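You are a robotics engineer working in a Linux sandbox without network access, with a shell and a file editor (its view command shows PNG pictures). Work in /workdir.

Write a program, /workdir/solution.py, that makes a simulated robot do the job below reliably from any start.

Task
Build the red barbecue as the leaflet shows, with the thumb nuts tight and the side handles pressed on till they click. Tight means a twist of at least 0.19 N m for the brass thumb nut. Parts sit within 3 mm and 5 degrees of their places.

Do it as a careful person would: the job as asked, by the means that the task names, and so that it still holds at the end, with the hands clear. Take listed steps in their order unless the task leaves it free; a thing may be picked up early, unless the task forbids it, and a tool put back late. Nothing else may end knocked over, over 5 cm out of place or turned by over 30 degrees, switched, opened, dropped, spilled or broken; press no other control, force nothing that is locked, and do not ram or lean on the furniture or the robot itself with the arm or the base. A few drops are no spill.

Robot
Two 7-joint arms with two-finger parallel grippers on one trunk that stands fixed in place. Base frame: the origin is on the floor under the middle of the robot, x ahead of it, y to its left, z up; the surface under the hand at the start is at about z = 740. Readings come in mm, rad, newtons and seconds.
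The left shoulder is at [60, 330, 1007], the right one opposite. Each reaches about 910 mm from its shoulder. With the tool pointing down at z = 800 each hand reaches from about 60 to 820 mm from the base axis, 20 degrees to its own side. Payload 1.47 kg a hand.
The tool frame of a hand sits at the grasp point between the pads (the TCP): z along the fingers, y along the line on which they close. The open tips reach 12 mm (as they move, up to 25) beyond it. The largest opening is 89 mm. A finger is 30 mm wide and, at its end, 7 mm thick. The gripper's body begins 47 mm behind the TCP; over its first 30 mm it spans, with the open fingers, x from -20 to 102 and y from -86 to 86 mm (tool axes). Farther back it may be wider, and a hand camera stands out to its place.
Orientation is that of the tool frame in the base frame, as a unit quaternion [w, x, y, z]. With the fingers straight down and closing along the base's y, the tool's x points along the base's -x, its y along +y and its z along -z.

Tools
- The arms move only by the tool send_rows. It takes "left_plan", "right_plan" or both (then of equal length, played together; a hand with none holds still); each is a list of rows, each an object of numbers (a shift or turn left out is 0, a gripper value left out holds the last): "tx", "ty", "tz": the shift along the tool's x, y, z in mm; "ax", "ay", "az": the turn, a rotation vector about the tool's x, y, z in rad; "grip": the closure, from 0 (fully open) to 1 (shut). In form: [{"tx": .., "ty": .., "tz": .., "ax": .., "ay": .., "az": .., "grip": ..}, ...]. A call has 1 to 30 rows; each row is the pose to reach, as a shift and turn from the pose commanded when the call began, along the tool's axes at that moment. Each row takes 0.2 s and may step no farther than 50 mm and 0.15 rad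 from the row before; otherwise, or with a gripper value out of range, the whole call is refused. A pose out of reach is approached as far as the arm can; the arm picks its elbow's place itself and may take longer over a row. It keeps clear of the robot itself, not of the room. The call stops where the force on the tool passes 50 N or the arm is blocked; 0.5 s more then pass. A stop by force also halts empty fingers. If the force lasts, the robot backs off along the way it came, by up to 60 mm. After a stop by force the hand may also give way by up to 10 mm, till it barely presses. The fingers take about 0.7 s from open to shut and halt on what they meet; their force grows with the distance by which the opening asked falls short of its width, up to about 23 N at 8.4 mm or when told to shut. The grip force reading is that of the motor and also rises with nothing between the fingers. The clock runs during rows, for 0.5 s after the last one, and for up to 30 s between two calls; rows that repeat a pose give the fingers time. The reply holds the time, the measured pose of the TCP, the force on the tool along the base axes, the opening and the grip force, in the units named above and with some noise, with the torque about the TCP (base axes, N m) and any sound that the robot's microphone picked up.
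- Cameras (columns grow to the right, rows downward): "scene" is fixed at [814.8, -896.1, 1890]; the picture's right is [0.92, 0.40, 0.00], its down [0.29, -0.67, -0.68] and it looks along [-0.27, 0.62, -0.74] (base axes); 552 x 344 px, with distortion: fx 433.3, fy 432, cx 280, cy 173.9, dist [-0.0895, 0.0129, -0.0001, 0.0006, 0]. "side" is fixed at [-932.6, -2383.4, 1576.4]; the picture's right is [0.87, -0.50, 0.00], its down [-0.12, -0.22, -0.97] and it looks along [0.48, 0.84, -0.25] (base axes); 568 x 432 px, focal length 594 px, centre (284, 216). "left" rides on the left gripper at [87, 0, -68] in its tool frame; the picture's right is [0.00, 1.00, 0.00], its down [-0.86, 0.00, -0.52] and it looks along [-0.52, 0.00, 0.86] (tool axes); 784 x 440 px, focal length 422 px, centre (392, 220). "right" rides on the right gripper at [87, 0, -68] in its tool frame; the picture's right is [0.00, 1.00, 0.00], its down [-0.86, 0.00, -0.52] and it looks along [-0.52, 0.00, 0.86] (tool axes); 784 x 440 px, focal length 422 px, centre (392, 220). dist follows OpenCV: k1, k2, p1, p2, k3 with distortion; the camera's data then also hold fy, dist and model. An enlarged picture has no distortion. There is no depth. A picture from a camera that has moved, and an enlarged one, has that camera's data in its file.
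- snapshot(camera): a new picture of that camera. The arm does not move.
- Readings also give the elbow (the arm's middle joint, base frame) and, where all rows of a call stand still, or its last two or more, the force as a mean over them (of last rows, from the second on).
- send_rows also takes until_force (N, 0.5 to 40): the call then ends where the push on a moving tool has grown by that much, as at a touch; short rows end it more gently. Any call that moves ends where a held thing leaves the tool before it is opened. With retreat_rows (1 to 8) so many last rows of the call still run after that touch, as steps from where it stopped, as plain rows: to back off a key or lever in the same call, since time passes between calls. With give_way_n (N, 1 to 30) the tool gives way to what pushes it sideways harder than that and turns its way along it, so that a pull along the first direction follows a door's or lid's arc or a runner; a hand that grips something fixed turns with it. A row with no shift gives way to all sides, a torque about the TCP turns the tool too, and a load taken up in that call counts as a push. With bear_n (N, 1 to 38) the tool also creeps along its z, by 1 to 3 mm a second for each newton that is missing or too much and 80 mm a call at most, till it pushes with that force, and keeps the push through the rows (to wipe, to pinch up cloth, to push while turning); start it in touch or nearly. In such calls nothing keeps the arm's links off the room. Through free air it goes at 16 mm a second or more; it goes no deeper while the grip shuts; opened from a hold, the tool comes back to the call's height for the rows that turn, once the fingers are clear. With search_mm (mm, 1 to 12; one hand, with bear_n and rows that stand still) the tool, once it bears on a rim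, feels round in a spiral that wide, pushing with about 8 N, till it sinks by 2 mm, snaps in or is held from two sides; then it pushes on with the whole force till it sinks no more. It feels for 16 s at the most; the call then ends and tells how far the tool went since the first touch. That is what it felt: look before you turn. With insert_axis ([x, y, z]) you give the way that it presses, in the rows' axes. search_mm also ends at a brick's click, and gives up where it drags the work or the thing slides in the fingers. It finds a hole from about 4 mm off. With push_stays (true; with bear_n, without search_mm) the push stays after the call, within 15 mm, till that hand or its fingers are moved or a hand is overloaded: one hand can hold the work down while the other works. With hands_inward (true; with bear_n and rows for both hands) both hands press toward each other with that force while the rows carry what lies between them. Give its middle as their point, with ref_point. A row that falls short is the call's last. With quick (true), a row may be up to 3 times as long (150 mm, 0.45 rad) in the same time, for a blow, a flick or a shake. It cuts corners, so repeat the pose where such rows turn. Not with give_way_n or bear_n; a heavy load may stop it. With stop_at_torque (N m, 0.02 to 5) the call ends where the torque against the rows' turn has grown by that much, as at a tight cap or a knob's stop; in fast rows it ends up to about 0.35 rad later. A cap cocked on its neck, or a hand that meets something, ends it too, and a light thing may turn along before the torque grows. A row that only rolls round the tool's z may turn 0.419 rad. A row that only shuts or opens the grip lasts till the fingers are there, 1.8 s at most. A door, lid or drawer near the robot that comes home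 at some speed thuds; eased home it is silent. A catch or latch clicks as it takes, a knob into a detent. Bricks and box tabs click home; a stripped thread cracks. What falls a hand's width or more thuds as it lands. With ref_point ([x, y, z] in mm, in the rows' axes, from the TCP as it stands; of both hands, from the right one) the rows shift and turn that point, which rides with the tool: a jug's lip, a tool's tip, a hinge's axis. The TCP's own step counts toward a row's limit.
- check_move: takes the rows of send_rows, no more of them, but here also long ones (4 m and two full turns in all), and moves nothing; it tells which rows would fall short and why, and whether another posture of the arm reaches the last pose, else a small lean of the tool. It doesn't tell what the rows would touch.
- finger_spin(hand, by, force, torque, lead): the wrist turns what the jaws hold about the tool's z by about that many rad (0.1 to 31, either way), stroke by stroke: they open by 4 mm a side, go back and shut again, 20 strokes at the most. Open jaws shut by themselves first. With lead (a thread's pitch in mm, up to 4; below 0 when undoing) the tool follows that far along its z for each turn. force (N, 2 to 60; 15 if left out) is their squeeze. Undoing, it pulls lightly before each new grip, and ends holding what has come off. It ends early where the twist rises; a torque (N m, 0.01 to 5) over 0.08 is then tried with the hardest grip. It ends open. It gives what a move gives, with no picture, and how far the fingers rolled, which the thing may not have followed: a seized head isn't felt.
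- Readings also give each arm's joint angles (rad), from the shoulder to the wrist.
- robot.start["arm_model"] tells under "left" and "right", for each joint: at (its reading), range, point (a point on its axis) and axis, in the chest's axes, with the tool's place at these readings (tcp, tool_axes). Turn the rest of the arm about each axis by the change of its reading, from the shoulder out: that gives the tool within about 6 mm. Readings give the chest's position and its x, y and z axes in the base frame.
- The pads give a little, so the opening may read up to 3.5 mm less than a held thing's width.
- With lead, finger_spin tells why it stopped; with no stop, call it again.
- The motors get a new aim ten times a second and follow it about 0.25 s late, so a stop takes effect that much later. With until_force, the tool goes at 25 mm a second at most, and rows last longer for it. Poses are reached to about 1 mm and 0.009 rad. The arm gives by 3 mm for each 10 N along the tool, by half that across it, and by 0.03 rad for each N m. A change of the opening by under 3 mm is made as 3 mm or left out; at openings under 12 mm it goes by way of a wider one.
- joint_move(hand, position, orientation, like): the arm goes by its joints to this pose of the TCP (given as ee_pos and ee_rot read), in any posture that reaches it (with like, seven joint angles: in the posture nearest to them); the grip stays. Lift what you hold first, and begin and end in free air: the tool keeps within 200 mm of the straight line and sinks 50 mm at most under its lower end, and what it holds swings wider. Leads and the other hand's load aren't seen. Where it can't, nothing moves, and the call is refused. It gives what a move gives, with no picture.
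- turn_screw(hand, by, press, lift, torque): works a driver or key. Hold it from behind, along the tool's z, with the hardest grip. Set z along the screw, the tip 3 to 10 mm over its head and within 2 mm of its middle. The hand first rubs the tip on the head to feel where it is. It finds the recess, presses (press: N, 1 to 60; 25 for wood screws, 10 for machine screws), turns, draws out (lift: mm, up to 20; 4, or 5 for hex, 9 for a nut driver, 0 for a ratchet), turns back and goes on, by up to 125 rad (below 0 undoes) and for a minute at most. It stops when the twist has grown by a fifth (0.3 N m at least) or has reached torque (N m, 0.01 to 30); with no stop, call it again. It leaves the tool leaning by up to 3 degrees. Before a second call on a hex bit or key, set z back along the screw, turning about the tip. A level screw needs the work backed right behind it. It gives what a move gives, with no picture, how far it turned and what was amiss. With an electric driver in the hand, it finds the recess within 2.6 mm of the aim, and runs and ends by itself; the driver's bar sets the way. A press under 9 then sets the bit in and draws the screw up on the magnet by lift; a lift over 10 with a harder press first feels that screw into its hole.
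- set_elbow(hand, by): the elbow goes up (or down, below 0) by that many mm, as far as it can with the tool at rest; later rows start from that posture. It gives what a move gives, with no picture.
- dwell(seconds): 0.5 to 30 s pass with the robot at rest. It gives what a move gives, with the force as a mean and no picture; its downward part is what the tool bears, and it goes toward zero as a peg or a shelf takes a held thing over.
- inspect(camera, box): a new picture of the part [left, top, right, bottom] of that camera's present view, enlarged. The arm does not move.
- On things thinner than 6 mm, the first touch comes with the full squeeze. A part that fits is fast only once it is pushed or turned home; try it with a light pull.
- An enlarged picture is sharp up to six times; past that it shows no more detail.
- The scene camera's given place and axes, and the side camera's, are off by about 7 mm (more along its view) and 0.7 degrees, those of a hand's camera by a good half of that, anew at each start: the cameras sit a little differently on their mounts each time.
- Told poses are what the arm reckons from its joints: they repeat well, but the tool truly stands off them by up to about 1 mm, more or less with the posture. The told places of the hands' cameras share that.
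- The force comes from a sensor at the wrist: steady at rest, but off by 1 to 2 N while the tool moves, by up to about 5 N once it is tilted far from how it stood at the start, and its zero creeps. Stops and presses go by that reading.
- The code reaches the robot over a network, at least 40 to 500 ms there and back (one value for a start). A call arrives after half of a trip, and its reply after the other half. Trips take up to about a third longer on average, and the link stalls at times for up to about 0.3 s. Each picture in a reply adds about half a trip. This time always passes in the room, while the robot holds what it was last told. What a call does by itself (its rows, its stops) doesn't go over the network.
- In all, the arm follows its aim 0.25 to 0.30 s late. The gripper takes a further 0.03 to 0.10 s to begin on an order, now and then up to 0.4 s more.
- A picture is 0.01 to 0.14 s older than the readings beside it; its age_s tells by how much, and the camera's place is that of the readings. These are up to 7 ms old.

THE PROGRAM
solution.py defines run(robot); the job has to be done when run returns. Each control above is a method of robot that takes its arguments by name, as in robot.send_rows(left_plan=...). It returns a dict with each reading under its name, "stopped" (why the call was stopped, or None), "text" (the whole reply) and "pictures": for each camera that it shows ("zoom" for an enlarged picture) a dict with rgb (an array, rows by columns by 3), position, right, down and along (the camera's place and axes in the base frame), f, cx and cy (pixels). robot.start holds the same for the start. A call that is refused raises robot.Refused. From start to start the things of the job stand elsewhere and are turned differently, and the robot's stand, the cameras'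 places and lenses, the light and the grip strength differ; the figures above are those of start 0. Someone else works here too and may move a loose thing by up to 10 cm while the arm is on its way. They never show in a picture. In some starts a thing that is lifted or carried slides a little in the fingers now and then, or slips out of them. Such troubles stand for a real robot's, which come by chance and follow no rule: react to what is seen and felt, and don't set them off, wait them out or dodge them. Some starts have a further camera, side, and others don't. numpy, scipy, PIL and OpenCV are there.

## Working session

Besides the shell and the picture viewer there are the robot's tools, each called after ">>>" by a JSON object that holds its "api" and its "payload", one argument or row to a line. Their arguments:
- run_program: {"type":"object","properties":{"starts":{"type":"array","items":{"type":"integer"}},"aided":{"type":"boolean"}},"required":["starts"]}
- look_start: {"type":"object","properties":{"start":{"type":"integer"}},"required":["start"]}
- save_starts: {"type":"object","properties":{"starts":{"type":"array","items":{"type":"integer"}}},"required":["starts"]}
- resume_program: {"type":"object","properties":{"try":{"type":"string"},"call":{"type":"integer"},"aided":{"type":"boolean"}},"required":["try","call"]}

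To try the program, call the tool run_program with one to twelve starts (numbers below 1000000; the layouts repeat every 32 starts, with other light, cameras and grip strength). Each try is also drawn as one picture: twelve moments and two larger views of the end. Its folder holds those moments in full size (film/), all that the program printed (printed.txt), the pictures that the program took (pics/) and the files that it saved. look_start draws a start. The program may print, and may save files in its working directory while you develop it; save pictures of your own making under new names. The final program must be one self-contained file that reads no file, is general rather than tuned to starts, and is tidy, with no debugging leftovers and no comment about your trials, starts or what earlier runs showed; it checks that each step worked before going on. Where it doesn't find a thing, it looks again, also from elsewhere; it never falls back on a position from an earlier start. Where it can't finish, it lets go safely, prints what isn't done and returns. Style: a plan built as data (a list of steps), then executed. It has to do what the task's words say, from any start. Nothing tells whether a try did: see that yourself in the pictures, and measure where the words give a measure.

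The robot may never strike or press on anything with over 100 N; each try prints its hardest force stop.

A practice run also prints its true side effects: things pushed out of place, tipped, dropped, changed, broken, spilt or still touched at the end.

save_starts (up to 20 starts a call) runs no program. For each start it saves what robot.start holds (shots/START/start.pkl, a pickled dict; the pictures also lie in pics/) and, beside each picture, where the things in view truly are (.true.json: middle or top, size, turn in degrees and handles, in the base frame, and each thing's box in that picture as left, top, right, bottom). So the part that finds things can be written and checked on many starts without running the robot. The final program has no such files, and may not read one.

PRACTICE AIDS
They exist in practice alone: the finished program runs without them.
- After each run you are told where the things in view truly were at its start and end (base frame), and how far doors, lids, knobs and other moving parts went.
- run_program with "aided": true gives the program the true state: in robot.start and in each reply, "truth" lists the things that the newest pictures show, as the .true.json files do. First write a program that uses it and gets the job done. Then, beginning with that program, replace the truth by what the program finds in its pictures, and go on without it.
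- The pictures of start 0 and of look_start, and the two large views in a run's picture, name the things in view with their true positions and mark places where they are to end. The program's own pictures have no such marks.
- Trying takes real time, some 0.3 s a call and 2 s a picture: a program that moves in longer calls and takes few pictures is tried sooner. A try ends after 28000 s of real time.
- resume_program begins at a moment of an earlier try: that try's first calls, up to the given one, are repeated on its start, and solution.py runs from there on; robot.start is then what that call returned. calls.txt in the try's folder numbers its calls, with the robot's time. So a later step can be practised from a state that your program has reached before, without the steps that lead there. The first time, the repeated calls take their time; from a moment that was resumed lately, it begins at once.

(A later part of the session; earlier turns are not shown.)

```bash
cd /workdir
(time timeout 280 python3 dev/sim.py 040_start281 2>&1 | tail -30) ; (time timeout 280 python3 tmp/simp.py 0 2>&1 | tail -20)
```

```text
040_start281 36s clock 822 
    10: *r0.4/0.2 drag [-30.   0.] r0.1/0.0
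    15: *l3.3/0.2
burner roll 2.06 at [ 354. -193.  750.] 035_start209 4s clock 62 
    2: *PASS r>l 1.3 meet [381. -50. 996.] to [610.  38. 796.] (2s)
flame channel roll 1.5707963267948966 at [ 382. -110.  746.] 033_start170 3s clock 54 
    7: *PASS r>l 1.2 meet [ 451.   -6. 1006.] to [536. 123. 799.] (2s)
side handle roll 1.5707963267948966 at [561. 433. 752.] 035_start213 4s clock 61 
    15: *PASS l>r 1.7 meet [ 454.    1. 1000.] to [ 619. -136.  819.] (2s)
heat tent roll 2.741592653589793 at [ 262. -160.  749.] 035_start209 4s clock 66 
    10: *PASS l>r 2.5 meet [ 449.   10. 1010.] to [527.  35. 821.] (2s)
grease cup roll 1.5707963267948966 at [355. 610. 765.] 033_start170 2s clock 44 
grate roll 3.141592653589793 at [624. 378. 746.] 035_start213 4s clock 56 
    13: *PASS l>r 1.7 meet [ 454.    5. 1010.] to [619. 191. 845.] (2s)
real	0m36.899s
user	0m36.951s
sys	0m0.127s

real	0m20.891s
user	0m20.998s
sys	0m0.080s
```

```bash
cd /workdir && cat src/10_geometry.py src/15_models.py
```

```text
"""Builds the red table barbecue in the order of its leaflet.

Units are mm, rad and N.  A pose is a 4 x 4 matrix.  The hand cameras are calibrated on the
firebox, parts are found by fitting solid models to the edges in the pictures, and each part is
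measured in the hand over its place, set down by feel and measured again.
"""
import collections
import contextlib
import functools
import itertools
from dataclasses import dataclass, field

import cv2
import numpy as np
from numpy.linalg import inv as inverse
from scipy import ndimage
from scipy.optimize import least_squares
from scipy.spatial.distance import cdist
from scipy.spatial.transform import Rotation

TABLE_Z = 740.0
HANDS = ("left", "right")
OTHER = {"left": "right", "right": "left"}
SIDE = {"left": 1.0, "right": -1.0}
UP = np.array([0.0, 0.0, 1.0])


# ---------------------------------------------------------------------------------------------
# Poses
# ---------------------------------------------------------------------------------------------

def pose(position=(0, 0, 0), turn=(0, 0, 0)):
    """The pose with this position and rotation vector."""
    matrix = np.eye(4)
    matrix[:3, :3] = cv2.Rodrigues(np.array(turn, float))[0]
    matrix[:3, 3] = position
    return matrix


def flat(x, y, z=0.0, yaw=0.0):
    """An upright pose."""
    return pose((x, y, z), (0, 0, yaw))


def carry(matrix, points):
    """Points of a frame, expressed in the frame that its pose is given in."""
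    return np.asarray(points, float) @ matrix[:3, :3].T + matrix[:3, 3]


def raised(matrix, height):
    return pose((0, 0, height)) @ matrix


def turn_of(matrix):
    return Rotation.from_matrix(matrix[:3, :3]).as_rotvec()


def yaw_of(matrix):
    return np.arctan2(matrix[1, 0], matrix[0, 0])


def tilt_of(matrix):
    return np.arccos(np.clip(matrix[2, 2], -1, 1))


def apart(a, b):
    """Distance and angle between two poses."""
    step = inverse(a) @ b
    return np.linalg.norm(step[:3, 3]), np.linalg.norm(turn_of(step))


def wrap(angle, period=2 * np.pi):
    return (angle + period / 2) % period - period / 2


def unit(vectors):
    return vectors / np.maximum(np.linalg.norm(vectors, axis=-1, keepdims=True), 1e-9)


# ---------------------------------------------------------------------------------------------
# Solid models
# ---------------------------------------------------------------------------------------------

def ring(radius, z, x=0.0, y=0.0, corners=24):
    angles = (np.arange(corners) + 0.5) * 2 * np.pi / corners
    radius /= np.cos(np.pi / corners / 1.4)
    return np.c_[x + radius * np.cos(angles), y + radius * np.sin(angles), np.full(corners, z)]


def rod(radius, low, high, x=0.0, y=0.0, top_radius=None):
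    """An upright cylinder or cone.  Every solid is convex and given by its two end faces."""
    return np.array([ring(radius, low, x, y), ring(top_radius or radius, high, x, y)])


def prism(axis, outline, low, high):
    """A solid along an axis (0, 1, 2), its outline given in the two other coordinates."""
    return np.array([np.insert(np.array(outline, float), axis, end, axis=1) for end in (low, high)])


def block(x0, x1, y0, y1, z0, z1):
    return prism(2, [(x0, y0), (x1, y0), (x1, y1), (x0, y1)], z0, z1)


def lying_rod(axis, radius, low, high, across, z):
    return prism(axis, ring(radius, 0, across, z)[:, :2], low, high)


def guide(axis, low, high, inner, outer, z0, z1, bevel, drop):
    """A wall whose upper edge is bevelled on the inner side."""
    top = inner + np.sign(outer - inner) * bevel
    return prism(axis, [(inner, z0), (outer, z0), (outer, z1), (top, z1), (inner, z1 - drop)], low, high)


def patch(x0, x1, y0, y1, z):
    return block(x0, x1, y0, y1, z, z)[0]


def mirrored(shapes, axis):
    flip = np.ones(3)
    flip[axis] = -1
    return list(shapes) + [shape * flip for shape in shapes]


def repeated(shapes, axis, offsets):
    return [shape + offset * np.eye(3)[axis] for offset in offsets for shape in shapes]


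class Model:
    """Convex solids, with points along their edges and along the outlines (marks) on their upper faces.

    Details are solids that show but are too small to hide or to hit anything.
    """

    def __init__(self, solids, marks=(), spacing=1.5, details=()):
        self.solids, self.marks, self.details, self.planes, edges = solids, marks, details, [], []
        for a, b in (*solids, *details):
            middle = (a.mean(0) + b.mean(0)) / 2
            a_next, b_next = np.roll(a, -1, 0), np.roll(b, -1, 0)
            normals = unit(np.vstack([np.cross(b_next - a, a_next - b), np.cross(a, a_next).sum(0),
                                      np.cross(b, b_next).sum(0)]))
            anchors = np.vstack([(a + a_next + b + b_next) / 4, a[0], b[0]])
            normals *= np.sign(((anchors - middle) * normals).sum(1))[:, None]
            self.planes.append(np.c_[normals, (normals * anchors).sum(1)])
            sides = normals[:-2]
            edges += [np.c_[a, b, sides, np.roll(sides, 1, 0)],
                      np.c_[a, a_next, sides, np.tile(normals[-2], (len(a), 1))],
                      np.c_[b, b_next, sides, np.tile(normals[-1], (len(a), 1))]]
        for mark in marks:
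            edges.append(np.c_[mark, np.roll(mark, -1, 0), np.tile([0, 0, 1, 0, 0, 0], (len(mark), 1))])
        self.planes = self.planes[:len(solids)]
        self.corners = np.vstack([solid.reshape(-1, 3) for solid in solids])
        self.bounds = np.array([(s.min((0, 1)), s.max((0, 1))) for s in solids])
        self.low, self.high = self.corners.min(0), self.corners.max(0)
        self.middle = (self.low + self.high) / 2
        edges = np.vstack(edges)
        counts = (np.linalg.norm(edges[:, 3:6] - edges[:, :3], axis=1) / spacing + 0.937).astype(int)
        share = np.concatenate([(np.arange(n) + 0.5) / max(n, 1) for n in counts])[:, None]
        edges = np.repeat(edges, counts, axis=0)
        self.points = edges[:, :3] * (1 - share) + edges[:, 3:6] * share
        self.tangents = unit(edges[:, 3:6] - edges[:, :3])
        self.normals = edges[:, 6:].reshape(-1, 2, 3)
        self.sharp = (self.normals[:, 0] * self.normals[:, 1]).sum(1) < 0.9
        probes = np.vstack([self.corners, self.points])
        self.probes = probes[np.unique((probes / 3).round(), axis=0, return_index=True)[1]]

    def outline(self, eye):
        """Which edge points are creases or silhouettes as seen from this point."""
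        facing = np.einsum("nij,nj->ni", self.normals, eye - self.points) > 0
        return np.where(self.sharp, facing.any(1), facing[:, 0] != facing[:, 1])

    def hides(self, points, eye, margin=-0.05):
        """Which points lie behind or in a solid, grown by the margin, as seen from this point."""
        points = np.ascontiguousarray(points.T)
        rays = eye[:, None] - points
        rays[np.abs(rays) < 1e-6] = 1e-6

        def crossed(low, high):
            a, b = ((side.T[..., None] - points[:, None]) / rays[:, None]
                    for side in (low - abs(margin), high + abs(margin)))
            return np.minimum(a, b).max(0).clip(0) <= np.maximum(a, b).min(0)

        hidden = np.zeros(points.shape[1], bool)
        if crossed(self.low[None], self.high[None]).any():
            for planes, near in zip(self.planes, crossed(self.bounds[:, 0], self.bounds[:, 1])):
                if near.any():
                    slope = planes[:, :3] @ rays[:, near]
                    slope[np.abs(slope) < 1e-9] = 1e-9
                    reach = (planes[:, 3:] + margin - planes[:, :3] @ points[:, near]) / slope
                    hidden[near] |= np.where(slope < 0, reach, 0).max(0).clip(0) < np.where(slope > 0, reach, 1).min(0)
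        return hidden

    def distance(self, points, enough):
        """About how far the nearest point is from a solid, if nearer than enough; below 0 inside."""
        points = np.ascontiguousarray(points.T)
        points = points[:, ((points > self.low[:, None] - enough) & (points < self.high[:, None] + enough)).all(0)]
        if points.size:
            near = ((self.bounds[:, 0] < points.max(1) + enough) & (self.bounds[:, 1] > points.min(1) - enough)).all(1)
            for planes in itertools.compress(self.planes, near):
                enough = min(enough, (planes[:, :3] @ points - planes[:, 3:]).max(0).min())
        return enough


@dataclass(eq=False)
class Thing:
    """A model at a pose."""
    model: Model
    pose: np.ndarray

    def at(self, new_pose):
        return Thing(self.model, new_pose)

    def middle(self):
        return carry(self.pose, self.model.middle)

    def radius(self):
        return np.linalg.norm(self.model.high - self.model.low) / 2

    def probes(self):
        return carry(self.pose, self.model.probes)

    def distance(self, points, enough):
        """How near these points come, if nearer than enough."""
        return self.model.distance(carry(inverse(self.pose), points), enough)


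def joined(first, *others):
    """The things as one, with the pose of the first."""
    def shapes(name):
        return [carry(inverse(first.pose) @ thing.pose, shape)
                for thing in (first, *others) for shape in getattr(thing.model, name)]

    return Thing(Model(shapes("solids"), shapes("marks"), 2.0, shapes("details")), first.pose)


def clearance(thing, others, enough):
    """The smallest gap between the thing and the others, if smaller than enough."""
    probes = thing.probes()
    for other in others:
        if np.linalg.norm(thing.middle() - other.middle()) < thing.radius() + other.radius() + enough:
            enough = min(other.distance(probes, enough), thing.distance(other.probes(), enough))
    return enough


# ---------------------------------------------------------------------------------------------
# The barbecue, the things around it and the gripper
# ---------------------------------------------------------------------------------------------

BAYS = (118.0, 0.0, -118.0)
STUD_X, STUD_TOP, BURNER_SEAT, TAB = 82.6, 67.0, 56.0, 3.0
NUT_HEIGHT, NUT_COLLAR, NUT_HEAD = 16.0, 4.7, 10.3


def firebox_model():
    """x runs from the knobs to the back; the origin is on the table under the middle of the body."""
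    bevel = (3.0, 4.5)
    end = [block(127, 130.5, -177, 177, 46, 102), block(117.9, 130.5, -175.2, 175.2, 102, 104.8),
           *repeated([guide(1, -20, 20, 126.2, 130.2, 104.8, 113.2, *bevel)], 1, BAYS),
           *repeated([prism(0, [(-1.9, 104.8), (1.9, 104.8), (1.9, 108), (0.6, 112), (-0.6, 112), (-1.9, 108)],
                            117.9, 130.5)], 1, (-59, 59)),
           *mirrored([guide(0, 100, 130.5, 175.2, 180.2, 104.8, 113.2, *bevel)], 1),
           *repeated(mirrored([block(102, 127, 18.1, 34.1, 77.5, 81), guide(0, 102, 127, 28, 34.1, 81, 90.2, *bevel),
                               guide(1, 18.1, 28, 114, 127, 81, 90.2, *bevel)], 1), 1, BAYS)]
    bay = [block(STUD_X - 12.7, STUD_X + 12.7, -12.7, 12.7, 46, BURNER_SEAT), *peg(3, BURNER_SEAT, STUD_TOP, STUD_X, 0),
           block(-91.8, -82, -10.1, 10.1, 46, BURNER_SEAT), lying_rod(0, 3.8, -127, -112, 0, 65.5),
           *mirrored([guide(0, -91.8, -82, 10.1, 17, 46, 72.2, *bevel)], 1)]
    side = [block(-130.5, 130.5, 177, 180.2, 46, 104.8), block(6.3, 17.7, 19.3, 98.7, 46, 59.5),
            *repeated(peg(2.8, 59.5, 68.7, 12, 0), 1, (29, 89)), block(-49.5, 49.5, 180.2, 221.6, 76, 79),
            *repeated(peg(4, 79, 90.2, 0, 209), 0, (-35, 35)), rod(11.1, 71.4, 105, 112, 192)]
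    body = [block(-130.5, 130.5, -180.2, 180.2, 42, 46), block(-158.6, -130.5, -178.8, 178.8, 38, 98)]
    marks = mirrored([ring(7.8, 105, 112, 192)], 1) + [ring(radius, 71.3, -102, -212) for radius in (23.4, 27.8)]
    return Model(body + mirrored(end, 0) + repeated(bay, 1, BAYS) + mirrored(side, 1), marks, 2.0)


def peg(radius, low, high, x, y):
    return [rod(radius, low, high - 1.2, x, y), rod(radius, high - 1.2, high, x, y, radius - 1.2)]


def fingertip(opening):
    """How far the fingertips reach beyond the grasp point."""
    return 24.9 - 0.00256 * (opening - 18) ** 2


@functools.cache
def gripper_model(opening, whole):
    """The fingers and their body in the tool frame; if whole, also the camera and the wrist."""
    tip, half = fingertip(opening), opening / 2
    elbow_y, elbow_z = np.interp(opening, (0, 27, 53, 89), (49, 61, 71, 82)), -42 - 0.29 * opening
    finger = [block(-15, 15, half, half + 6.5, tip - 42, tip), block(-15, 15, half, half + 12.5, tip - 44, tip - 11),
              prism(0, [(half, tip - 40), (half + 15, tip - 40), (elbow_y + 5, elbow_z + 4),
                        (elbow_y + 5, elbow_z - 12), (half, elbow_z - 12)], -19, 19)]
    solids = mirrored(finger, 1) + [block(-35, 35, -49, 49, -150, -45)]
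    if whole:
        solids += [block(-58, -35, -35, 35, -116, -80), block(35, 106, -45, 45, -110, -58), rod(52, -300, -150)]
    return Model(solids, spacing=6.0)


FIREBOX = firebox_model()
KNOBS = Model([*repeated([lying_rod(0, 17, -180, -158.6, 0, 68)], 1, BAYS), lying_rod(1, 7, 178.8, 208, -144, 66),
               rod(28, 66, 71.3, -102, -212), *mirrored(mirrored([rod(12, 0, 42, 105, 155)], 0), 1)], spacing=6.0)
TABLE = Model([block(-375, 375, -600, 600, -30, 0)], spacing=30.0)
WALL_AND_SHELF = Model([block(378, 480, -700, 700, 0, 900), block(-800, 380, 620, 700, 0, 900)], spacing=40.0)
LEAFLET = Model([prism(1, [(0, 1), (166, 300), (168, 299), (2, 0)], -210, 210), block(2, 194, -210, 210, 0, 1)],
                spacing=4.0)
BOARD = Model([block(-120, 120, -50, 50, 0, 14), *repeated([rod(2.4, 14, 22, -39, 25)], 0, (-56, 0, 56))], spacing=2.0)
BOARD_HOLES = (flat(90, 25, 4), flat(90, -25, 4))
PEDESTAL = Model([rod(72, 0, 330)], spacing=15.0)


@dataclass(eq=False)
class Kind:
    """A kind of part.  Its origin is on its underside, its x along its length."""
    name: str
    count: int
    model: Model
    tone: str
    turns: int          # in how many directions it looks the same; 0 if it is round
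    width: float        # between the fingers
    sides: tuple        # the heights between which the fingers may hold it
    holds: tuple        # where along its length they may, the best place first
    lead: float         # how far it goes down from the first touch to its seat
    seen_at: float = 0  # the height at which it shows best from above, if not its middle


def burner_model():
    def section(x, half):
        return prism(0, half + [(-y, z) for y, z in half[::-1]], x, x)[0]

    neck = np.array([section(-14.8, [(13.9, 0), (14, 2.7), (13.9, TAB)]),
                     section(-32.1, [(5, 1.5), (9.3, 9.4), (5, 17.7)])])
    ports = repeated(mirrored([block(-41.9, -40.1, 5.8, 7.6, 14, 16.7)], 1), 0, -6 * np.arange(18))
    return Model([block(-14.8, 15, -14, 14, 0, TAB), neck, lying_rod(0, 9.1, -157, -32.1, 0, 9.4),
                  lying_rod(0, 9.6, -186, -157, 0, 9.4)], [ring(3.5, TAB), patch(-181, -163, -3, 3, 19.4)], 1.3, ports)


BURNER = Kind("burner", 3, burner_model(), "steel", 1, 18.0, (2, 18), (-70, -95, -55), 17.0)
NUT = Kind("thumb nut", 3, Model([rod(2.9, -0.1, 0), rod(7.7, 0, NUT_COLLAR), rod(12, NUT_COLLAR, NUT_HEIGHT)],
                                 [ring(2.9, NUT_HEIGHT)], 0.8), "brass", 0, 24.0, (6, NUT_HEIGHT), (0,), 9.0, 18.0)
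CHANNEL = Kind("flame channel", 2, Model(
    [block(-45, 45, -6.5, 6.5, 0, 14)],
    mirrored([ring(3.2, 14, 30)], 0) + repeated([patch(-1.5, 1.5, -0.7, 0.7, 14)], 0, np.arange(-21, 22, 6)), 1.0,
    mirrored([rod(3.2, -0.1, 0, 30)], 0)), "steel", 2, 13.0, (3, 14), (0, -15, 15, -30, 30), 10.0)
TENT = Kind("heat tent", 3, Model(mirrored([prism(0, [(0, 20), (27, 8.6), (26, 7.9), (0, 18.9)], -113, 113),
                                            block(-113, 113, 26, 27, 0, 8.6)], 1), spacing=2.0),
            "black", 2, 54.0, (1.5, 8.6), (0, -15, 15), 10.0)
GRATE = Kind("grate", 3, Model(
    mirrored([block(118.5, 125, -56, 56, 0, 13)], 0)
    + repeated([block(-118.5, 118.5, -3, 3, 0, 13)], 1, np.arange(-2, 3) * 26.5), spacing=2.0),
    "black", 2, 59.0, (2, 13), (0,), 9.0)
HANDLE = Kind("side handle", 2, Model(
    [block(-56, 56, -11, 11, 0, 13), prism(0, [(-12.2, 14), (12.2, 14), (12.2, 19.8), (11.3, 21.9), (9.2, 22.8),
                                               (-9.2, 22.8), (-11.3, 21.9), (-12.2, 19.8)], -57.4, 57.4)],
    details=mirrored([rod(4.3, -0.1, 0, 35)], 0)), "black", 2, 24.4, (10, 20), (0, -20, 20, -40, 40), 12.0)
CUP = Kind("grease cup", 1, Model([rod(19, 0, 3, top_radius=22), rod(22, 3, 24), rod(25.5, 24, 26), rod(22, 26, 42)],
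                                  [ring(21, 42)], 1.0),
           "steel", 0, 44.0, (28, 42), (0,), 24.0)
POST = Kind("rack post", 2, Model([rod(4.5, 0, 1.5, top_radius=6), rod(6, 1.5, 108), rod(3.6, 108, 121.5),
                                   rod(3.6, 121.5, 124, top_radius=1.6)], spacing=1.0),
            "steel", 0, 12.0, (68, 108), (0,), 31.0, 116.0)
RACK = Kind("warming rack", 1, Model(
    mirrored([rod(9.4, 0, 16, 192), block(179, 183.4, -28, 28, 0, 16)], 0)
    + [lying_rod(0, 2, -179, 179, 13 * index, 14) for index in range(-2, 3)], mirrored([ring(4.2, 16, 192)], 0)),
    "steel", 2, 56.0, (5, 16), (0,), 17.0, 13.0)
KINDS = (NUT, GRATE, TENT, RACK, BURNER, HANDLE, CUP, CHANNEL, POST)
```

```bash
cd /workdir && cat src/20_vision.py src/25_finding.py
```

```text
# ---------------------------------------------------------------------------------------------
# Fitting models to pictures
# ---------------------------------------------------------------------------------------------

class Sight:
    """What a hand camera sees from a pose in the base frame."""

    def __init__(self, camera, grippers=()):
        self.camera, self.grippers = camera, list(grippers)
        self.size, self.focal, self.centre = np.array([784, 440]), 422.0, np.array([391.5, 219.5])

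    def pixels(self, points):
        local = carry(inverse(self.camera), points)
        return local[..., :2] / np.maximum(local[..., 2:], 1.0) * self.focal + self.centre

    def scale(self, points):
        """Pixels to the mm at the distance of these points."""
        return self.focal / max(np.median(carry(inverse(self.camera), points)[..., 2]), 30.0)

    def scale_at(self, level):
        """The same in the middle of the picture, for a surface at this level."""
        return self.focal * max(-self.camera[2, 2], 0.4) / max(self.camera[2, 3] - level, 100.0)

    def shows(self, points, blockers):
        pixels = self.pixels(points)
        shown = (pixels > 2).all(1) & (pixels < self.size - 3).all(1)
        for blocker, margin in [(gripper, 2.0) for gripper in self.grippers] + [(thing, -0.3) for thing in blockers]:
            if not shown.any():
                break
            back = inverse(blocker.pose)
            shown[shown] = ~blocker.model.hides(carry(back, points[shown]), carry(back, self.camera[:3, 3]), margin)
        return shown

    def motion(self, points, tangents, frame):
        """Each edge point's pixel, its edge's normal, and how it moves along that with the frame."""
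        pixels, local = self.pixels(points), carry(inverse(self.camera), points)
        across = unit(self.pixels(points + 0.1 * tangents) - pixels)[:, ::-1] * (-1, 1)
        push = np.c_[across, -(across * local[:, :2]).sum(1) / local[:, 2]] * self.focal / local[:, 2:]
        push = push @ (frame[:3, :3].T @ self.camera[:3, :3]).T
        return pixels, across, np.c_[push, np.cross(carry(inverse(frame), points), push)]


class View(Sight):
    """A picture of a hand camera."""

    def __init__(self, picture, hand, mount, grippers):
        axes = np.array([picture[name] for name in ("right", "down", "along")]).T
        self.told = pose(picture["position"], Rotation.from_matrix(axes).as_rotvec())
        super().__init__(self.told @ mount, grippers)
        self.rgb, self.hand, self.mount, self.images = picture["rgb"], hand, mount, {}
        self.before = None      # an earlier view from the same place; what that shows too is background
        self.size = np.array(self.rgb.shape[1::-1])
        self.focal, self.centre = picture["f"], np.array([picture["cx"], picture["cy"]]) - 0.5

    def colours(self, blur):
        """The logarithm of the colours, blurred by about so many pixels."""
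        return log_colours(self, 0.6 * 2 ** max(0, round(np.log2(blur / 0.6))))

    def grain(self):
        """The step between neighbouring pixels that is no more than noise."""
        image = self.colours(0.6)[::4]
        return 0.012 + 1.5 * np.median(np.linalg.norm(image[:, 1:] - image[:, :-1], axis=2))


@functools.lru_cache(12)
def log_colours(view, blur):
    return np.log(cv2.GaussianBlur(view.rgb.astype(np.float32), (0, 0), blur) + 20)


def edge_directions(image, blur, grain):
    """The direction of the edges at each pixel, as a vector of twice its angle."""
    right, down = (np.atleast_3d(cv2.Sobel(image, -1, *order, scale=blur / 8)) for order in ((1, 0), (0, 1)))
    across, along, both = (right * right).sum(2), (down * down).sum(2), (right * down).sum(2)
    directions = np.dstack([along - across, -2 * both]) / (across + along + (1.5 * grain) ** 2)[..., None]
    return cv2.GaussianBlur(directions.astype(np.float32), (0, 0), blur / 2)


def sample(image, pixels, border=cv2.BORDER_REPLICATE):
    pixels = pixels.clip(-9, 9999).astype(np.float32)
    return cv2.remap(image, pixels[..., 0], pixels[..., 1], cv2.INTER_LINEAR, borderMode=border)


def visible_edges(thing, view, blockers, most=900):
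    """Points and tangents, in the base frame, of the thing's edges that the view shows."""
    model = thing.model
    eye = carry(inverse(thing.pose), view.camera[:3, 3])
    foreshortening = np.linalg.norm(np.cross(model.tangents, unit(eye - model.points)), axis=1)
    chosen = np.flatnonzero(model.outline(eye) & (np.arange(len(model.points)) * 0.618 % 1 < 1.1 * foreshortening))
    chosen = chosen[view.shows(carry(thing.pose, model.points[chosen]), [])]
    chosen = chosen[::len(chosen) // (2 * most) + 1]
    chosen = chosen[view.shows(carry(thing.pose, model.points[chosen]), blockers)]
    chosen = chosen[~model.hides(model.points[chosen], eye)]
    return carry(thing.pose, model.points[chosen]), model.tangents[chosen] @ thing.pose[:3, :3].T


class Edges:
    """What a picture shows across a model's edges, and how these would move with the model."""

    def __init__(self, view, points, tangents, reach, frame):
        scale = view.scale(points)
        self.reach, self.blur = max(reach * scale, 0.9), max(0.25 * scale, 0.5)
        pixels, self.across, self.jacobian = view.motion(points, tangents, frame)
        along = self.across[:, ::-1] * (1, -1)
        step = max(0.5, self.reach / 8)
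        offsets = np.arange(-2 * self.reach - 3 * step, 2 * self.reach + 3.1 * step, step)
        lines = [self.across[:, None] * offsets[:, None] + along[:, None] * max(1.5, 0.4 * scale) * side
                 for side in (-1, 0, 1)]

        def steps_in(picture, pixels):
            image = picture.colours(max(step, 0.12 * scale))
            profile = sum(sample(image, pixels[:, None] + line) for line in lines) / 3
            return profile[:, 2:] - profile[:, :-2]

        steps = steps_in(view, pixels)
        rise = np.linalg.norm(steps, axis=2)
        if view.before:
            same = view.before.pixels(carry(view.told @ view.mount @ inverse(view.camera), points))
            rise = np.minimum(rise, np.linalg.norm(steps - steps_in(view.before, same), axis=2))
        before, middle, after = rise[:, :-2], rise[:, 1:-1], rise[:, 2:]
        peak = (middle > before) & (middle >= after)
        bend = np.abs(2 * middle - before - after) + 1e-6
        self.offsets = offsets[2:-2] + step * peak * 0.5 * (after - before) / bend
        faint = view.grain + 0.25 * middle.max(1, keepdims=True)
        self.strength = peak * middle ** 3 / (middle ** 3 + faint ** 3)

    def pull(self, shift):
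        """Where each point is drawn to, and how surely, once the model has shifted so."""
        weights = self.strength * np.exp(-0.5 * ((self.offsets - (self.jacobian @ shift)[:, None]) / self.reach) ** 2)
        total = weights.sum(1)
        return (weights * self.offsets).sum(1) / (total + 1e-9), total / (total + 0.3) / (8 * self.blur ** 2)

    def match(self, shift):
        misses = (self.offsets - (self.jacobian @ shift)[:, None]) / (1.8 * self.blur)
        return (self.strength * np.exp(-0.5 * misses ** 2)).max(1)


@dataclass
class Fit:
    pose: np.ndarray
    match: float = 0.0      # the share of the edges that the pictures show where they should
    weakest: float = 0.0    # that of the edges that fix it along its length or across it, whichever is less
    information: np.ndarray = None
    count: int = 0          # of the edge points in sight

    def merit(self):
        return 0.7 * self.match + 0.3 * self.weakest

    def convinces(self):
        return self.match > 0.38 and self.weakest > 0.25


def fit(thing, views, blockers, spread, reaches, frame=None):
    """Moves the thing until its edges lie on those of the pictures.

    spread tells how far it is likely to shift and turn along the axes of the frame, reaches how
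    many mm from its edges the pictures are searched in each round.
    """
    frame = thing.pose if frame is None else frame
    prior = np.diag(np.maximum(spread, 1e-6) ** -2.0)
    local, total, result = inverse(frame) @ thing.pose, np.zeros(6), Fit(thing.pose)
    for reach in reaches:
        seen = [(view, *visible_edges(thing.at(result.pose), view, blockers)) for view in views]
        views = [view for view, points, _ in seen if len(points)]
        edges = [Edges(view, points, tangents, reach, frame @ pose(total[:3]))
                 for view, points, tangents in seen if len(points) > 5]
        if not edges:
            return Fit(thing.pose)
        shift = np.zeros(6)
        for _ in range(6):
            information, drawn = np.zeros((6, 6)), -prior @ total
            for edge in edges:
                target, weight = edge.pull(shift)
                information += edge.jacobian.T @ (edge.jacobian * weight[:, None])
                drawn += edge.jacobian.T @ (weight * target)
            shift = np.linalg.solve(information + prior, drawn)
        total += shift
        matches = np.concatenate([edge.match(shift) for edge in edges])
        shares = (unit(np.vstack([edge.jacobian[:, :3] for edge in edges])) @ local[:3, :2]) ** 2
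        result = Fit(frame @ pose(total[:3], total[3:]) @ local, matches.mean(),
                     ((matches @ shares + 2 * matches.mean()) / (shares.sum(0) + 2)).min(), information, len(matches))
    return result


def grid(*axes):
    """All points of a grid, given (half range, step) or 0 for each axis."""
    ticks = [np.arange(-round(axis[0] / axis[1]), round(axis[0] / axis[1]) + 1) * axis[1] if axis else [0.0]
             for axis in axes]
    return np.stack(np.meshgrid(*ticks, indexing="ij"), axis=-1)


def agreement(view, directions, points, tangents, turns, places):
    """For each of many poses of some edge points, how well each of them runs along the picture's edges."""
    ends, scores = np.stack([points, points + 0.5 * tangents])[:, None], []
    for first in range(0, len(places), 500):
        pixels = view.pixels(ends @ turns[first:first + 500].transpose(0, 2, 1) + places[first:first + 500, None])
        right, down = unit(pixels[1] - pixels[0]).transpose(2, 0, 1)
        found = sample(directions, pixels[0], cv2.BORDER_CONSTANT)
        scores.append(np.float32(found[..., 0] * (right ** 2 - down ** 2) + found[..., 1] * 2 * right * down))
    return np.vstack(scores)


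def scan(thing, views, blockers, shifts, step, frame=None, count=3):
    """The poses on a grid of shifts, step mm apart, where the thing's edges agree best with the pictures."""
    frame = thing.pose if frame is None else frame
    moves = shifts.reshape(-1, 6)
    turns = frame[:3, :3] @ Rotation.from_rotvec(moves[:, 3:]).as_matrix()
    scores = np.zeros(len(moves))
    for view in views:
        points, tangents = visible_edges(thing, view, blockers)
        if len(points) > 5:
            blur, some = max(step * view.scale(points) * 0.7, 1.2), slice(None, None, len(points) // 250 + 1)
            scores += len(points) * agreement(
                view, edge_directions(view.colours(blur / 2), blur, view.grain), carry(inverse(frame), points[some]),
                tangents[some] @ frame[:3, :3], turns, carry(frame, moves[:, :3])).mean(1)
    scores = scores.reshape(shifts.shape[:-1])
    peaks = np.flatnonzero(scores == ndimage.maximum_filter(scores, 3))
    best = peaks[np.argsort(-scores.flat[peaks])[:count]]
    return [frame @ pose(moves[index, :3], moves[index, 3:]) @ inverse(frame) @ thing.pose for index in best]


def best_fit(thing, poses, views, blockers, spread, reaches, frame=None):
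    fits = [fit(thing.at(start), views, blockers, spread, reaches, frame) for start in poses]
    return max(fits, key=Fit.merit, default=Fit(thing.pose))


# How far a thing is likely to be off along and about the axes of a frame, and how far at the most.
LYING = (3, 3, 0.7, 0.003, 0.003, 0.03), (16, 16, 0, 0, 0, 0.1)
IN_HAND = (2, 1, 2, 0.006, 0.05, 0.01), (20, 0, 12, 0, 0.25, 0)
SETTLED = (0.5, 0.5, 0.7, 0.003, 0.03, 0.003), (4, 0, 8, 0, 0.15, 0)
SEATED = (0.4, 0.4, 0.3, 0.002, 0.002, 0.003), (2, 2, 8, 0.1, 0.1, 0)
PASSED = (2, 2, 2, 0.05, 0.03, 0.03), (6, 6, 6, 0.1, 0.1, 0)
STANDING = (1.5, 1.5, 0, 0, 0, 0.005), (10, 10, 0, 0, 0, 0.03)


def locate(thing, views, blockers, spread, bounds, frame):
    """The fit of a thing that is likely off by no more than the spread, but may be anywhere within the bounds."""
    def credit(seen):
        off = twist_of(inverse(frame) @ seen.pose @ inverse(thing.pose) @ frame)
        return seen.merit() - 0.04 * ((off / np.maximum(bounds, 4 * np.array(spread) + 1e-3)) ** 2).sum()

    near = fit(thing, views, blockers, spread, (1.5, 0.8, 0.4), frame)
    if min(near.match, near.weakest + 0.1) > 0.62:
        return near
    shifts = grid(*zip(bounds, np.repeat([2.0, 2.5 / thing.radius()], 3)))
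    wide = np.maximum(spread, np.divide(bounds, 2))
    far = max((fit(thing.at(start), views, blockers, wide, (2, 1.2, 0.8, 0.4), frame)
               for start in scan(thing, views, blockers, shifts, 2.0, frame, count=4)), key=credit)
    return far if credit(far) > credit(near) + 0.035 else near


ARM_ERROR = np.array([0.4, 0.4, 0.4, 0.001, 0.001, 0.001])
MOUNT_ERROR = np.array([4.0, 4.0, 6.0, 0.008, 0.008, 0.008])


def twist_of(matrix):
    return np.r_[matrix[:3, 3], turn_of(matrix)]


def calibrate(firebox, views, mounts, rough):
    """Finds the firebox's pose and the cameras' mounts that agree best with the views; tells how many agree."""
    sightings = []
    for view in views:
        if len(visible_edges(firebox, view, [])[0]) < 300:
            continue
        if rough:
            poses = scan(firebox, [view], [], grid((20, 2.5), (20, 2.5), (15, 5), 0, 0, 0), 2.5, view.camera)
            seen = best_fit(firebox, poses, [view], [], 2 * MOUNT_ERROR, (3, 1.5, 1), view.camera)
        else:
            seen = fit(firebox, [view], [], 3 * ARM_ERROR, (1.5, 0.7), view.camera)
        if seen.match > 0.4:
            doubt = np.linalg.inv(seen.information + 1e-6 * np.eye(6)) + np.diag(ARM_ERROR ** 2)
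            sightings.append((view, inverse(view.camera) @ seen.pose, np.linalg.cholesky(np.linalg.inv(doubt)).T))

    def unpack(values):
        return (firebox.pose @ pose(values[:3], values[3:6]),
                {hand: pose(part[:3], part[3:]) for hand, part in zip(HANDS, values[6:].reshape(2, 6))})

    def errors(values):
        place, tried = unpack(values)
        standing = [(place[2, 3] - TABLE_Z) / 0.2, place[2, 0] / 3e-4, place[2, 1] / 3e-4]
        return np.concatenate([standing, values[6:] / np.tile(MOUNT_ERROR, 2)] + [
            root @ twist_of(inverse(view.told @ tried[view.hand]) @ place @ inverse(seen))
            for view, seen, root in sightings])

    start = np.r_[np.zeros(6), twist_of(mounts["left"]), twist_of(mounts["right"])]
    solution = least_squares(errors, start, loss="soft_l1", f_scale=2.0, x_scale=np.tile(MOUNT_ERROR, 3))
    firebox.pose, found = unpack(solution.x)
    mounts.update(found)
    for view in views:
        view.camera = view.told @ mounts[view.hand]
    return {hand: sum(view.hand == hand for view, _, _ in sightings) for hand in HANDS}


# ---------------------------------------------------------------------------------------------
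# Finding things by their colours
# ---------------------------------------------------------------------------------------------

def silhouette(view, things, grow=0):
    """The pixels that these things cover."""
    mask = np.zeros(view.size[::-1], np.uint8)
    for thing in things:
        key = (id(thing.model), (inverse(view.camera) @ thing.pose).round(3).tobytes())
        if key not in view.images:
            solids = [carry(thing.pose, solid.reshape(-1, 3)) for solid in thing.model.solids]
            view.images[key] = [cv2.convexHull(view.pixels(corners).clip(-3e4, 3e4).round().astype(np.int32))
                                for corners in solids if carry(inverse(view.camera), corners)[:, 2].max() > 5]
        for outline in view.images[key]:
            cv2.fillConvexPoly(mask, outline, 1)
    return cv2.dilate(mask, np.ones((2 * grow + 1,) * 2, np.uint8)) > 0


def tones(view, table, covers):
    """How far each pixel is grey, dark and brass, compared with the wood of the table."""
    if "tones" not in view.images:
        red, green, blue = np.log(cv2.GaussianBlur(view.rgb.astype(np.float32), (0, 0), 1.0) + 6).transpose(2, 0, 1)
        cool, yellow, light = blue - red, green - (red + blue) / 2, (red + green + blue) / 3
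        bare = silhouette(view, [table]) & ~silhouette(view, [*view.grippers, *covers], 4)
        if bare.sum() < 2000:
            bare[:] = True
        counts, steps = np.histogram(cool[bare], np.arange(-1.2, 0.5, 0.02))
        counts = ndimage.gaussian_filter1d(counts.astype(float), 1.5)
        warmest = np.flatnonzero((counts == ndimage.maximum_filter1d(counts, 7)) & (counts > 0.4 * counts.max()))[0]
        wood = np.float32(bare & (np.abs(cool - steps[warmest] - 0.04) < 0.1))

        def above_wood(channel):
            usual = np.median(channel[wood > 0])
            return channel - usual - cv2.blur((channel - usual) * wood, (90, 90)) / (cv2.blur(wood, (90, 90)) + 0.05)

        cool, yellow, light = above_wood(cool), above_wood(yellow), light - np.median(light[wood > 0])
        shares = np.dstack([(cool - 0.06) / 0.09, (-light - 0.45) / 0.3, (yellow - 0.07) / 0.06])
        view.images["tones"] = np.uint8(255 * shares.clip(0, 1))
    return view.images["tones"] / np.float32(255)


class Chart:
    """A map of one level, into which the views are merged."""

    def __init__(self, height, centre, half, cell=2.0):
        self.cell, self.corner = cell, np.asarray(centre[:2]) - half
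        xs, ys = (self.corner[axis] + np.arange(0, 2 * half[axis], cell) for axis in (0, 1))
        self.points = np.dstack(np.broadcast_arrays(xs[:, None], ys, height))

    def flattened(self, view, image):
        return sample(image.astype(np.float32), view.pixels(self.points), cv2.BORDER_CONSTANT)

    def merged(self, views, covers, layer):
        """The mean of each view's layer where nothing covers it, steep views counting most; else 0."""
        total, seen = 0.0, 0.01
        for view in views:
            rays = view.camera[:3, 3] - self.points
            free = cv2.erode(self.flattened(view, ~silhouette(view, [*view.grippers, *covers], 2)), None)
            weight = free * (rays[..., 2] ** 2 / (rays * rays).sum(2)) ** 3
            total, seen = total + layer(view) * weight, seen + weight
        return np.float32(total / seen)

    def tone(self, views, table, covers, tone):
        """1 where the level has the tone, -1 where it is bare."""
        def layer(view):
            grey, dark, brass = self.flattened(view, tones(view, table, covers)).transpose(2, 0, 1)
            wood = (1 - grey) * (1 - brass)
            return {"steel": grey * (1 - 0.7 * dark) - wood, "black": grey * dark - wood, "brass": 2 * brass}[tone]
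        return self.merged(views, covers, layer)

    def edges(self, views, covers):
        """The direction of the level's edges, as two maps of a vector of twice their angle."""
        return self.merged(views, covers, lambda view: edge_directions(
            self.flattened(view, view.colours(0.6)), 1.5, view.grain).transpose(2, 0, 1))

    def stencil(self, model, yaw, band):
        """How far each cell round the model's middle is from the model, seen from above."""
        radius = int((np.linalg.norm((model.high - model.middle)[:2]) + band + 4) / self.cell) + 1
        outside = np.ones((2 * radius + 1,) * 2, np.uint8)
        for solid in model.solids:
            corners = carry(flat(0, 0, 0, yaw), solid.reshape(-1, 3) - model.middle)[:, 1::-1] / self.cell + radius
            cv2.fillConvexPoly(outside, cv2.convexHull((corners * 16).astype(np.int32)), 0, shift=4)
        return cv2.distanceTransform(outside, cv2.DIST_L2, 3) * self.cell

    def best_places(self, model, yaws, score, least, count):
        """The best scores, and the poses on the table that have them; score gives a map for each yaw."""
        peaks = [np.zeros((0, 4))]
        for turn, yaw in enumerate(yaws):
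            scores = score(yaw)
            cells = np.argwhere((scores == cv2.dilate(scores, np.ones((7, 7)))) & (scores > least))
            peaks.append(np.c_[scores[tuple(cells.T)], np.full(len(cells), turn), cells])
        peaks, places = np.vstack(peaks), []
        peaks = peaks[np.argsort(-peaks[:, 0])]
        for rank, (value, turn, *cell) in enumerate(peaks):
            beside = (np.abs(peaks[:rank, 2:] - cell) < 4).all(1)
            if not (beside & (np.abs(wrap(peaks[:rank, 1] - turn, len(yaws))) < 3)).any():
                middle = flat(*(self.corner + np.array(cell) * self.cell), TABLE_Z, yaws[int(turn)])
                places.append((value, middle @ flat(*-model.middle[:2])))
            if len(places) == count:
                break
        return places

    def places_by_tone(self, model, yaws, tone, band, count):
        """Where the model has the tone and the band round it doesn't."""
        def score(yaw):
            gap = self.stencil(model, yaw, band)
            within, around = (correlate(tone, zone / zone.sum()) for zone in (gap == 0, (gap > 3) & (gap <= 3 + band)))
            return np.minimum(within - around, 4 * within + 0.5) / 2
        return self.best_places(model, yaws, score, 0.25, count)

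    def places_by_outline(self, model, yaws, edges, count):
        """Where the model's outline runs along edges."""
        def score(yaw):
            outline = edge_directions(np.float32(self.stencil(model, yaw, 6) == 0)[..., None], 1.5, 0.1)
            return sum(correlate(edges[axis], outline[..., axis]) for axis in (0, 1)) / np.hypot(*outline.T).sum()
        return self.best_places(model, yaws, score, 0.1, count)


def correlate(chart, stencil):
    return cv2.filter2D(chart, -1, np.float32(stencil), borderType=cv2.BORDER_CONSTANT)


def brass_spots(views, table, covers, known, centre, half, cell):
    """The middles of the spaces in this box that are brass in the most views, the surest first; known nuts apart."""
    points = centre + grid(*((size, cell) for size in half))
    points = points.reshape(len(points), -1, 3)
    score = 0.0
    for view in views:
        brass = tones(view, table, covers)[..., 2] * ~silhouette(view, [part for part in known if part.kind is NUT], 3)
        brass = cv2.GaussianBlur(brass, (0, 0), 4 * view.scale_at(centre[2]))
        score += sample(brass, view.pixels(points), cv2.BORDER_CONSTANT)
    score *= points[..., 2] > TABLE_Z
    while score.max() > 0:
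        near = np.linalg.norm(points - points.reshape(-1, 3)[score.argmax()], axis=2) < 35
        yield points[near & (score >= 0.9 * score.max())].mean(0)
        score[near] = 0


def nut_at(head):
    return flat(*head) @ flat(0, 0, -NUT_HEAD)


def over_table(table, points, margin):
    return (np.abs(carry(inverse(table.pose), points)[..., :2]) < TABLE.high[:2] - margin).all(-1)


def on_table(thing, place):
    """The place, raised or lowered until the thing touches the table."""
    return raised(place, TABLE_Z - carry(place, thing.model.corners)[:, 2].min())


def settled(thing):
    """The thing's pose; if that nearly stands on the table, or a post in its board, the one that does."""
    level = TABLE_Z + BOARD_HOLES[0][2, 3] * (thing.model is POST.model)
    standing = flat(*thing.pose[:2, 3], level, yaw_of(thing.pose))
    return standing if tilt_of(thing.pose) < 0.04 and thing.pose[2, 3] < level + 4 else thing.pose


ON_TABLE = np.array([5.0, 5.0, 0.5, 0.004, 0.004, 0.08])


def find_lying(kind, count, views, table, covers, centre, half):
    """The poses of up to so many parts of this kind that rest on the table, the surest first."""
    model = kind.model
    chart = Chart(TABLE_Z + (kind.seen_at or 0.6 * model.high[2]), centre, half)
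    length = model.high[0] - model.low[0]
    yaws = np.arange(0, 2 * np.pi / kind.turns, np.pi / max(24, length // 6)) if kind.turns else [0.0]
    tone = chart.tone(views, table, covers, kind.tone) * over_table(table, chart.points, 0)
    places = chart.places_by_tone(model, yaws, tone, 6, 3 * count + 5)
    if kind is NUT:
        heads = [carry(place, (0, 0, kind.seen_at)) for _, place in places[:count]]
        return [nut_at(next(brass_spots([view for view in views if view.shows(head[None], covers)[0]] or views,
                                        table, covers, [], head, (20, 20, 20), 2), head)) for head in heads]
    spread = ON_TABLE * (1, 1, 1, 1, 1, kind.turns > 0)
    fits = [(score, fit(Thing(model, place), views, covers, spread, (4, 2, 1))) for score, place in places]
    found = []
    for score, result in sorted(fits, key=lambda pair: -pair[0] * pair[1].match ** 2):
        thing = Thing(model, result.pose)
        if result.match > 0.35 and score * result.match > 0.2 and clearance(thing, found, 1.0) >= 1.0:
            found.append(thing)
    return [settled(thing) for thing in found[:count]]


def find_board(views, covers, centre, half):
    """The fit of the board that the posts stand in."""
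    chart = Chart(TABLE_Z + 14, centre, half)
    places = chart.places_by_outline(BOARD, np.arange(60) * np.pi / 60, chart.edges(views, covers), 6)
    stand = joined(Thing(BOARD, np.eye(4)), *(Thing(POST.model, hole) for hole in BOARD_HOLES))
    poses = [place @ turn for _, place in places for turn in (np.eye(4), HALF_TURN)]
    return best_fit(stand, poses, views, covers, ON_TABLE, (3, 1.5))


def fit_nut(centre, views, blockers):
    """The fit of a nut that rests in any attitude with its head at about this point."""
    def tried(head, sway=0.25):
        nut = Thing(NUT.model, head @ flat(0, 0, -NUT_HEAD))
        starts = [nut.pose] + scan(nut, views, [], grid((8, 2), (8, 2), (12, 2), 0, 0, 0), 2.0, pose(centre), 1)
        return best_fit(nut, starts, views, blockers, (3, 3, 3, sway, sway, sway), (2.5, 1.5, 0.8, 0.4), head)

    level = tried(pose(centre), 0.002)
    best = max((tried(flat(*centre, heading) @ pose(turn=(0, tilt, 0))) for tilt in (0.6, 1.57)
                for heading in np.arange(8) * np.pi / 4), key=Fit.merit)
    best = best if abs(np.sin(tilt_of(best.pose))) > 0.2 and best.match > level.match + 0.02 else level
    overturned = tried(best.pose @ pose((0, 0, NUT_HEAD), (np.pi, 0, 0)), 0.002 if best is level else 0.25)
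    collar_shows = tilt_of(overturned.pose) > 2 and overturned.match > 0.87 * best.match
    return overturned if collar_shows or overturned.match > best.match else best
```

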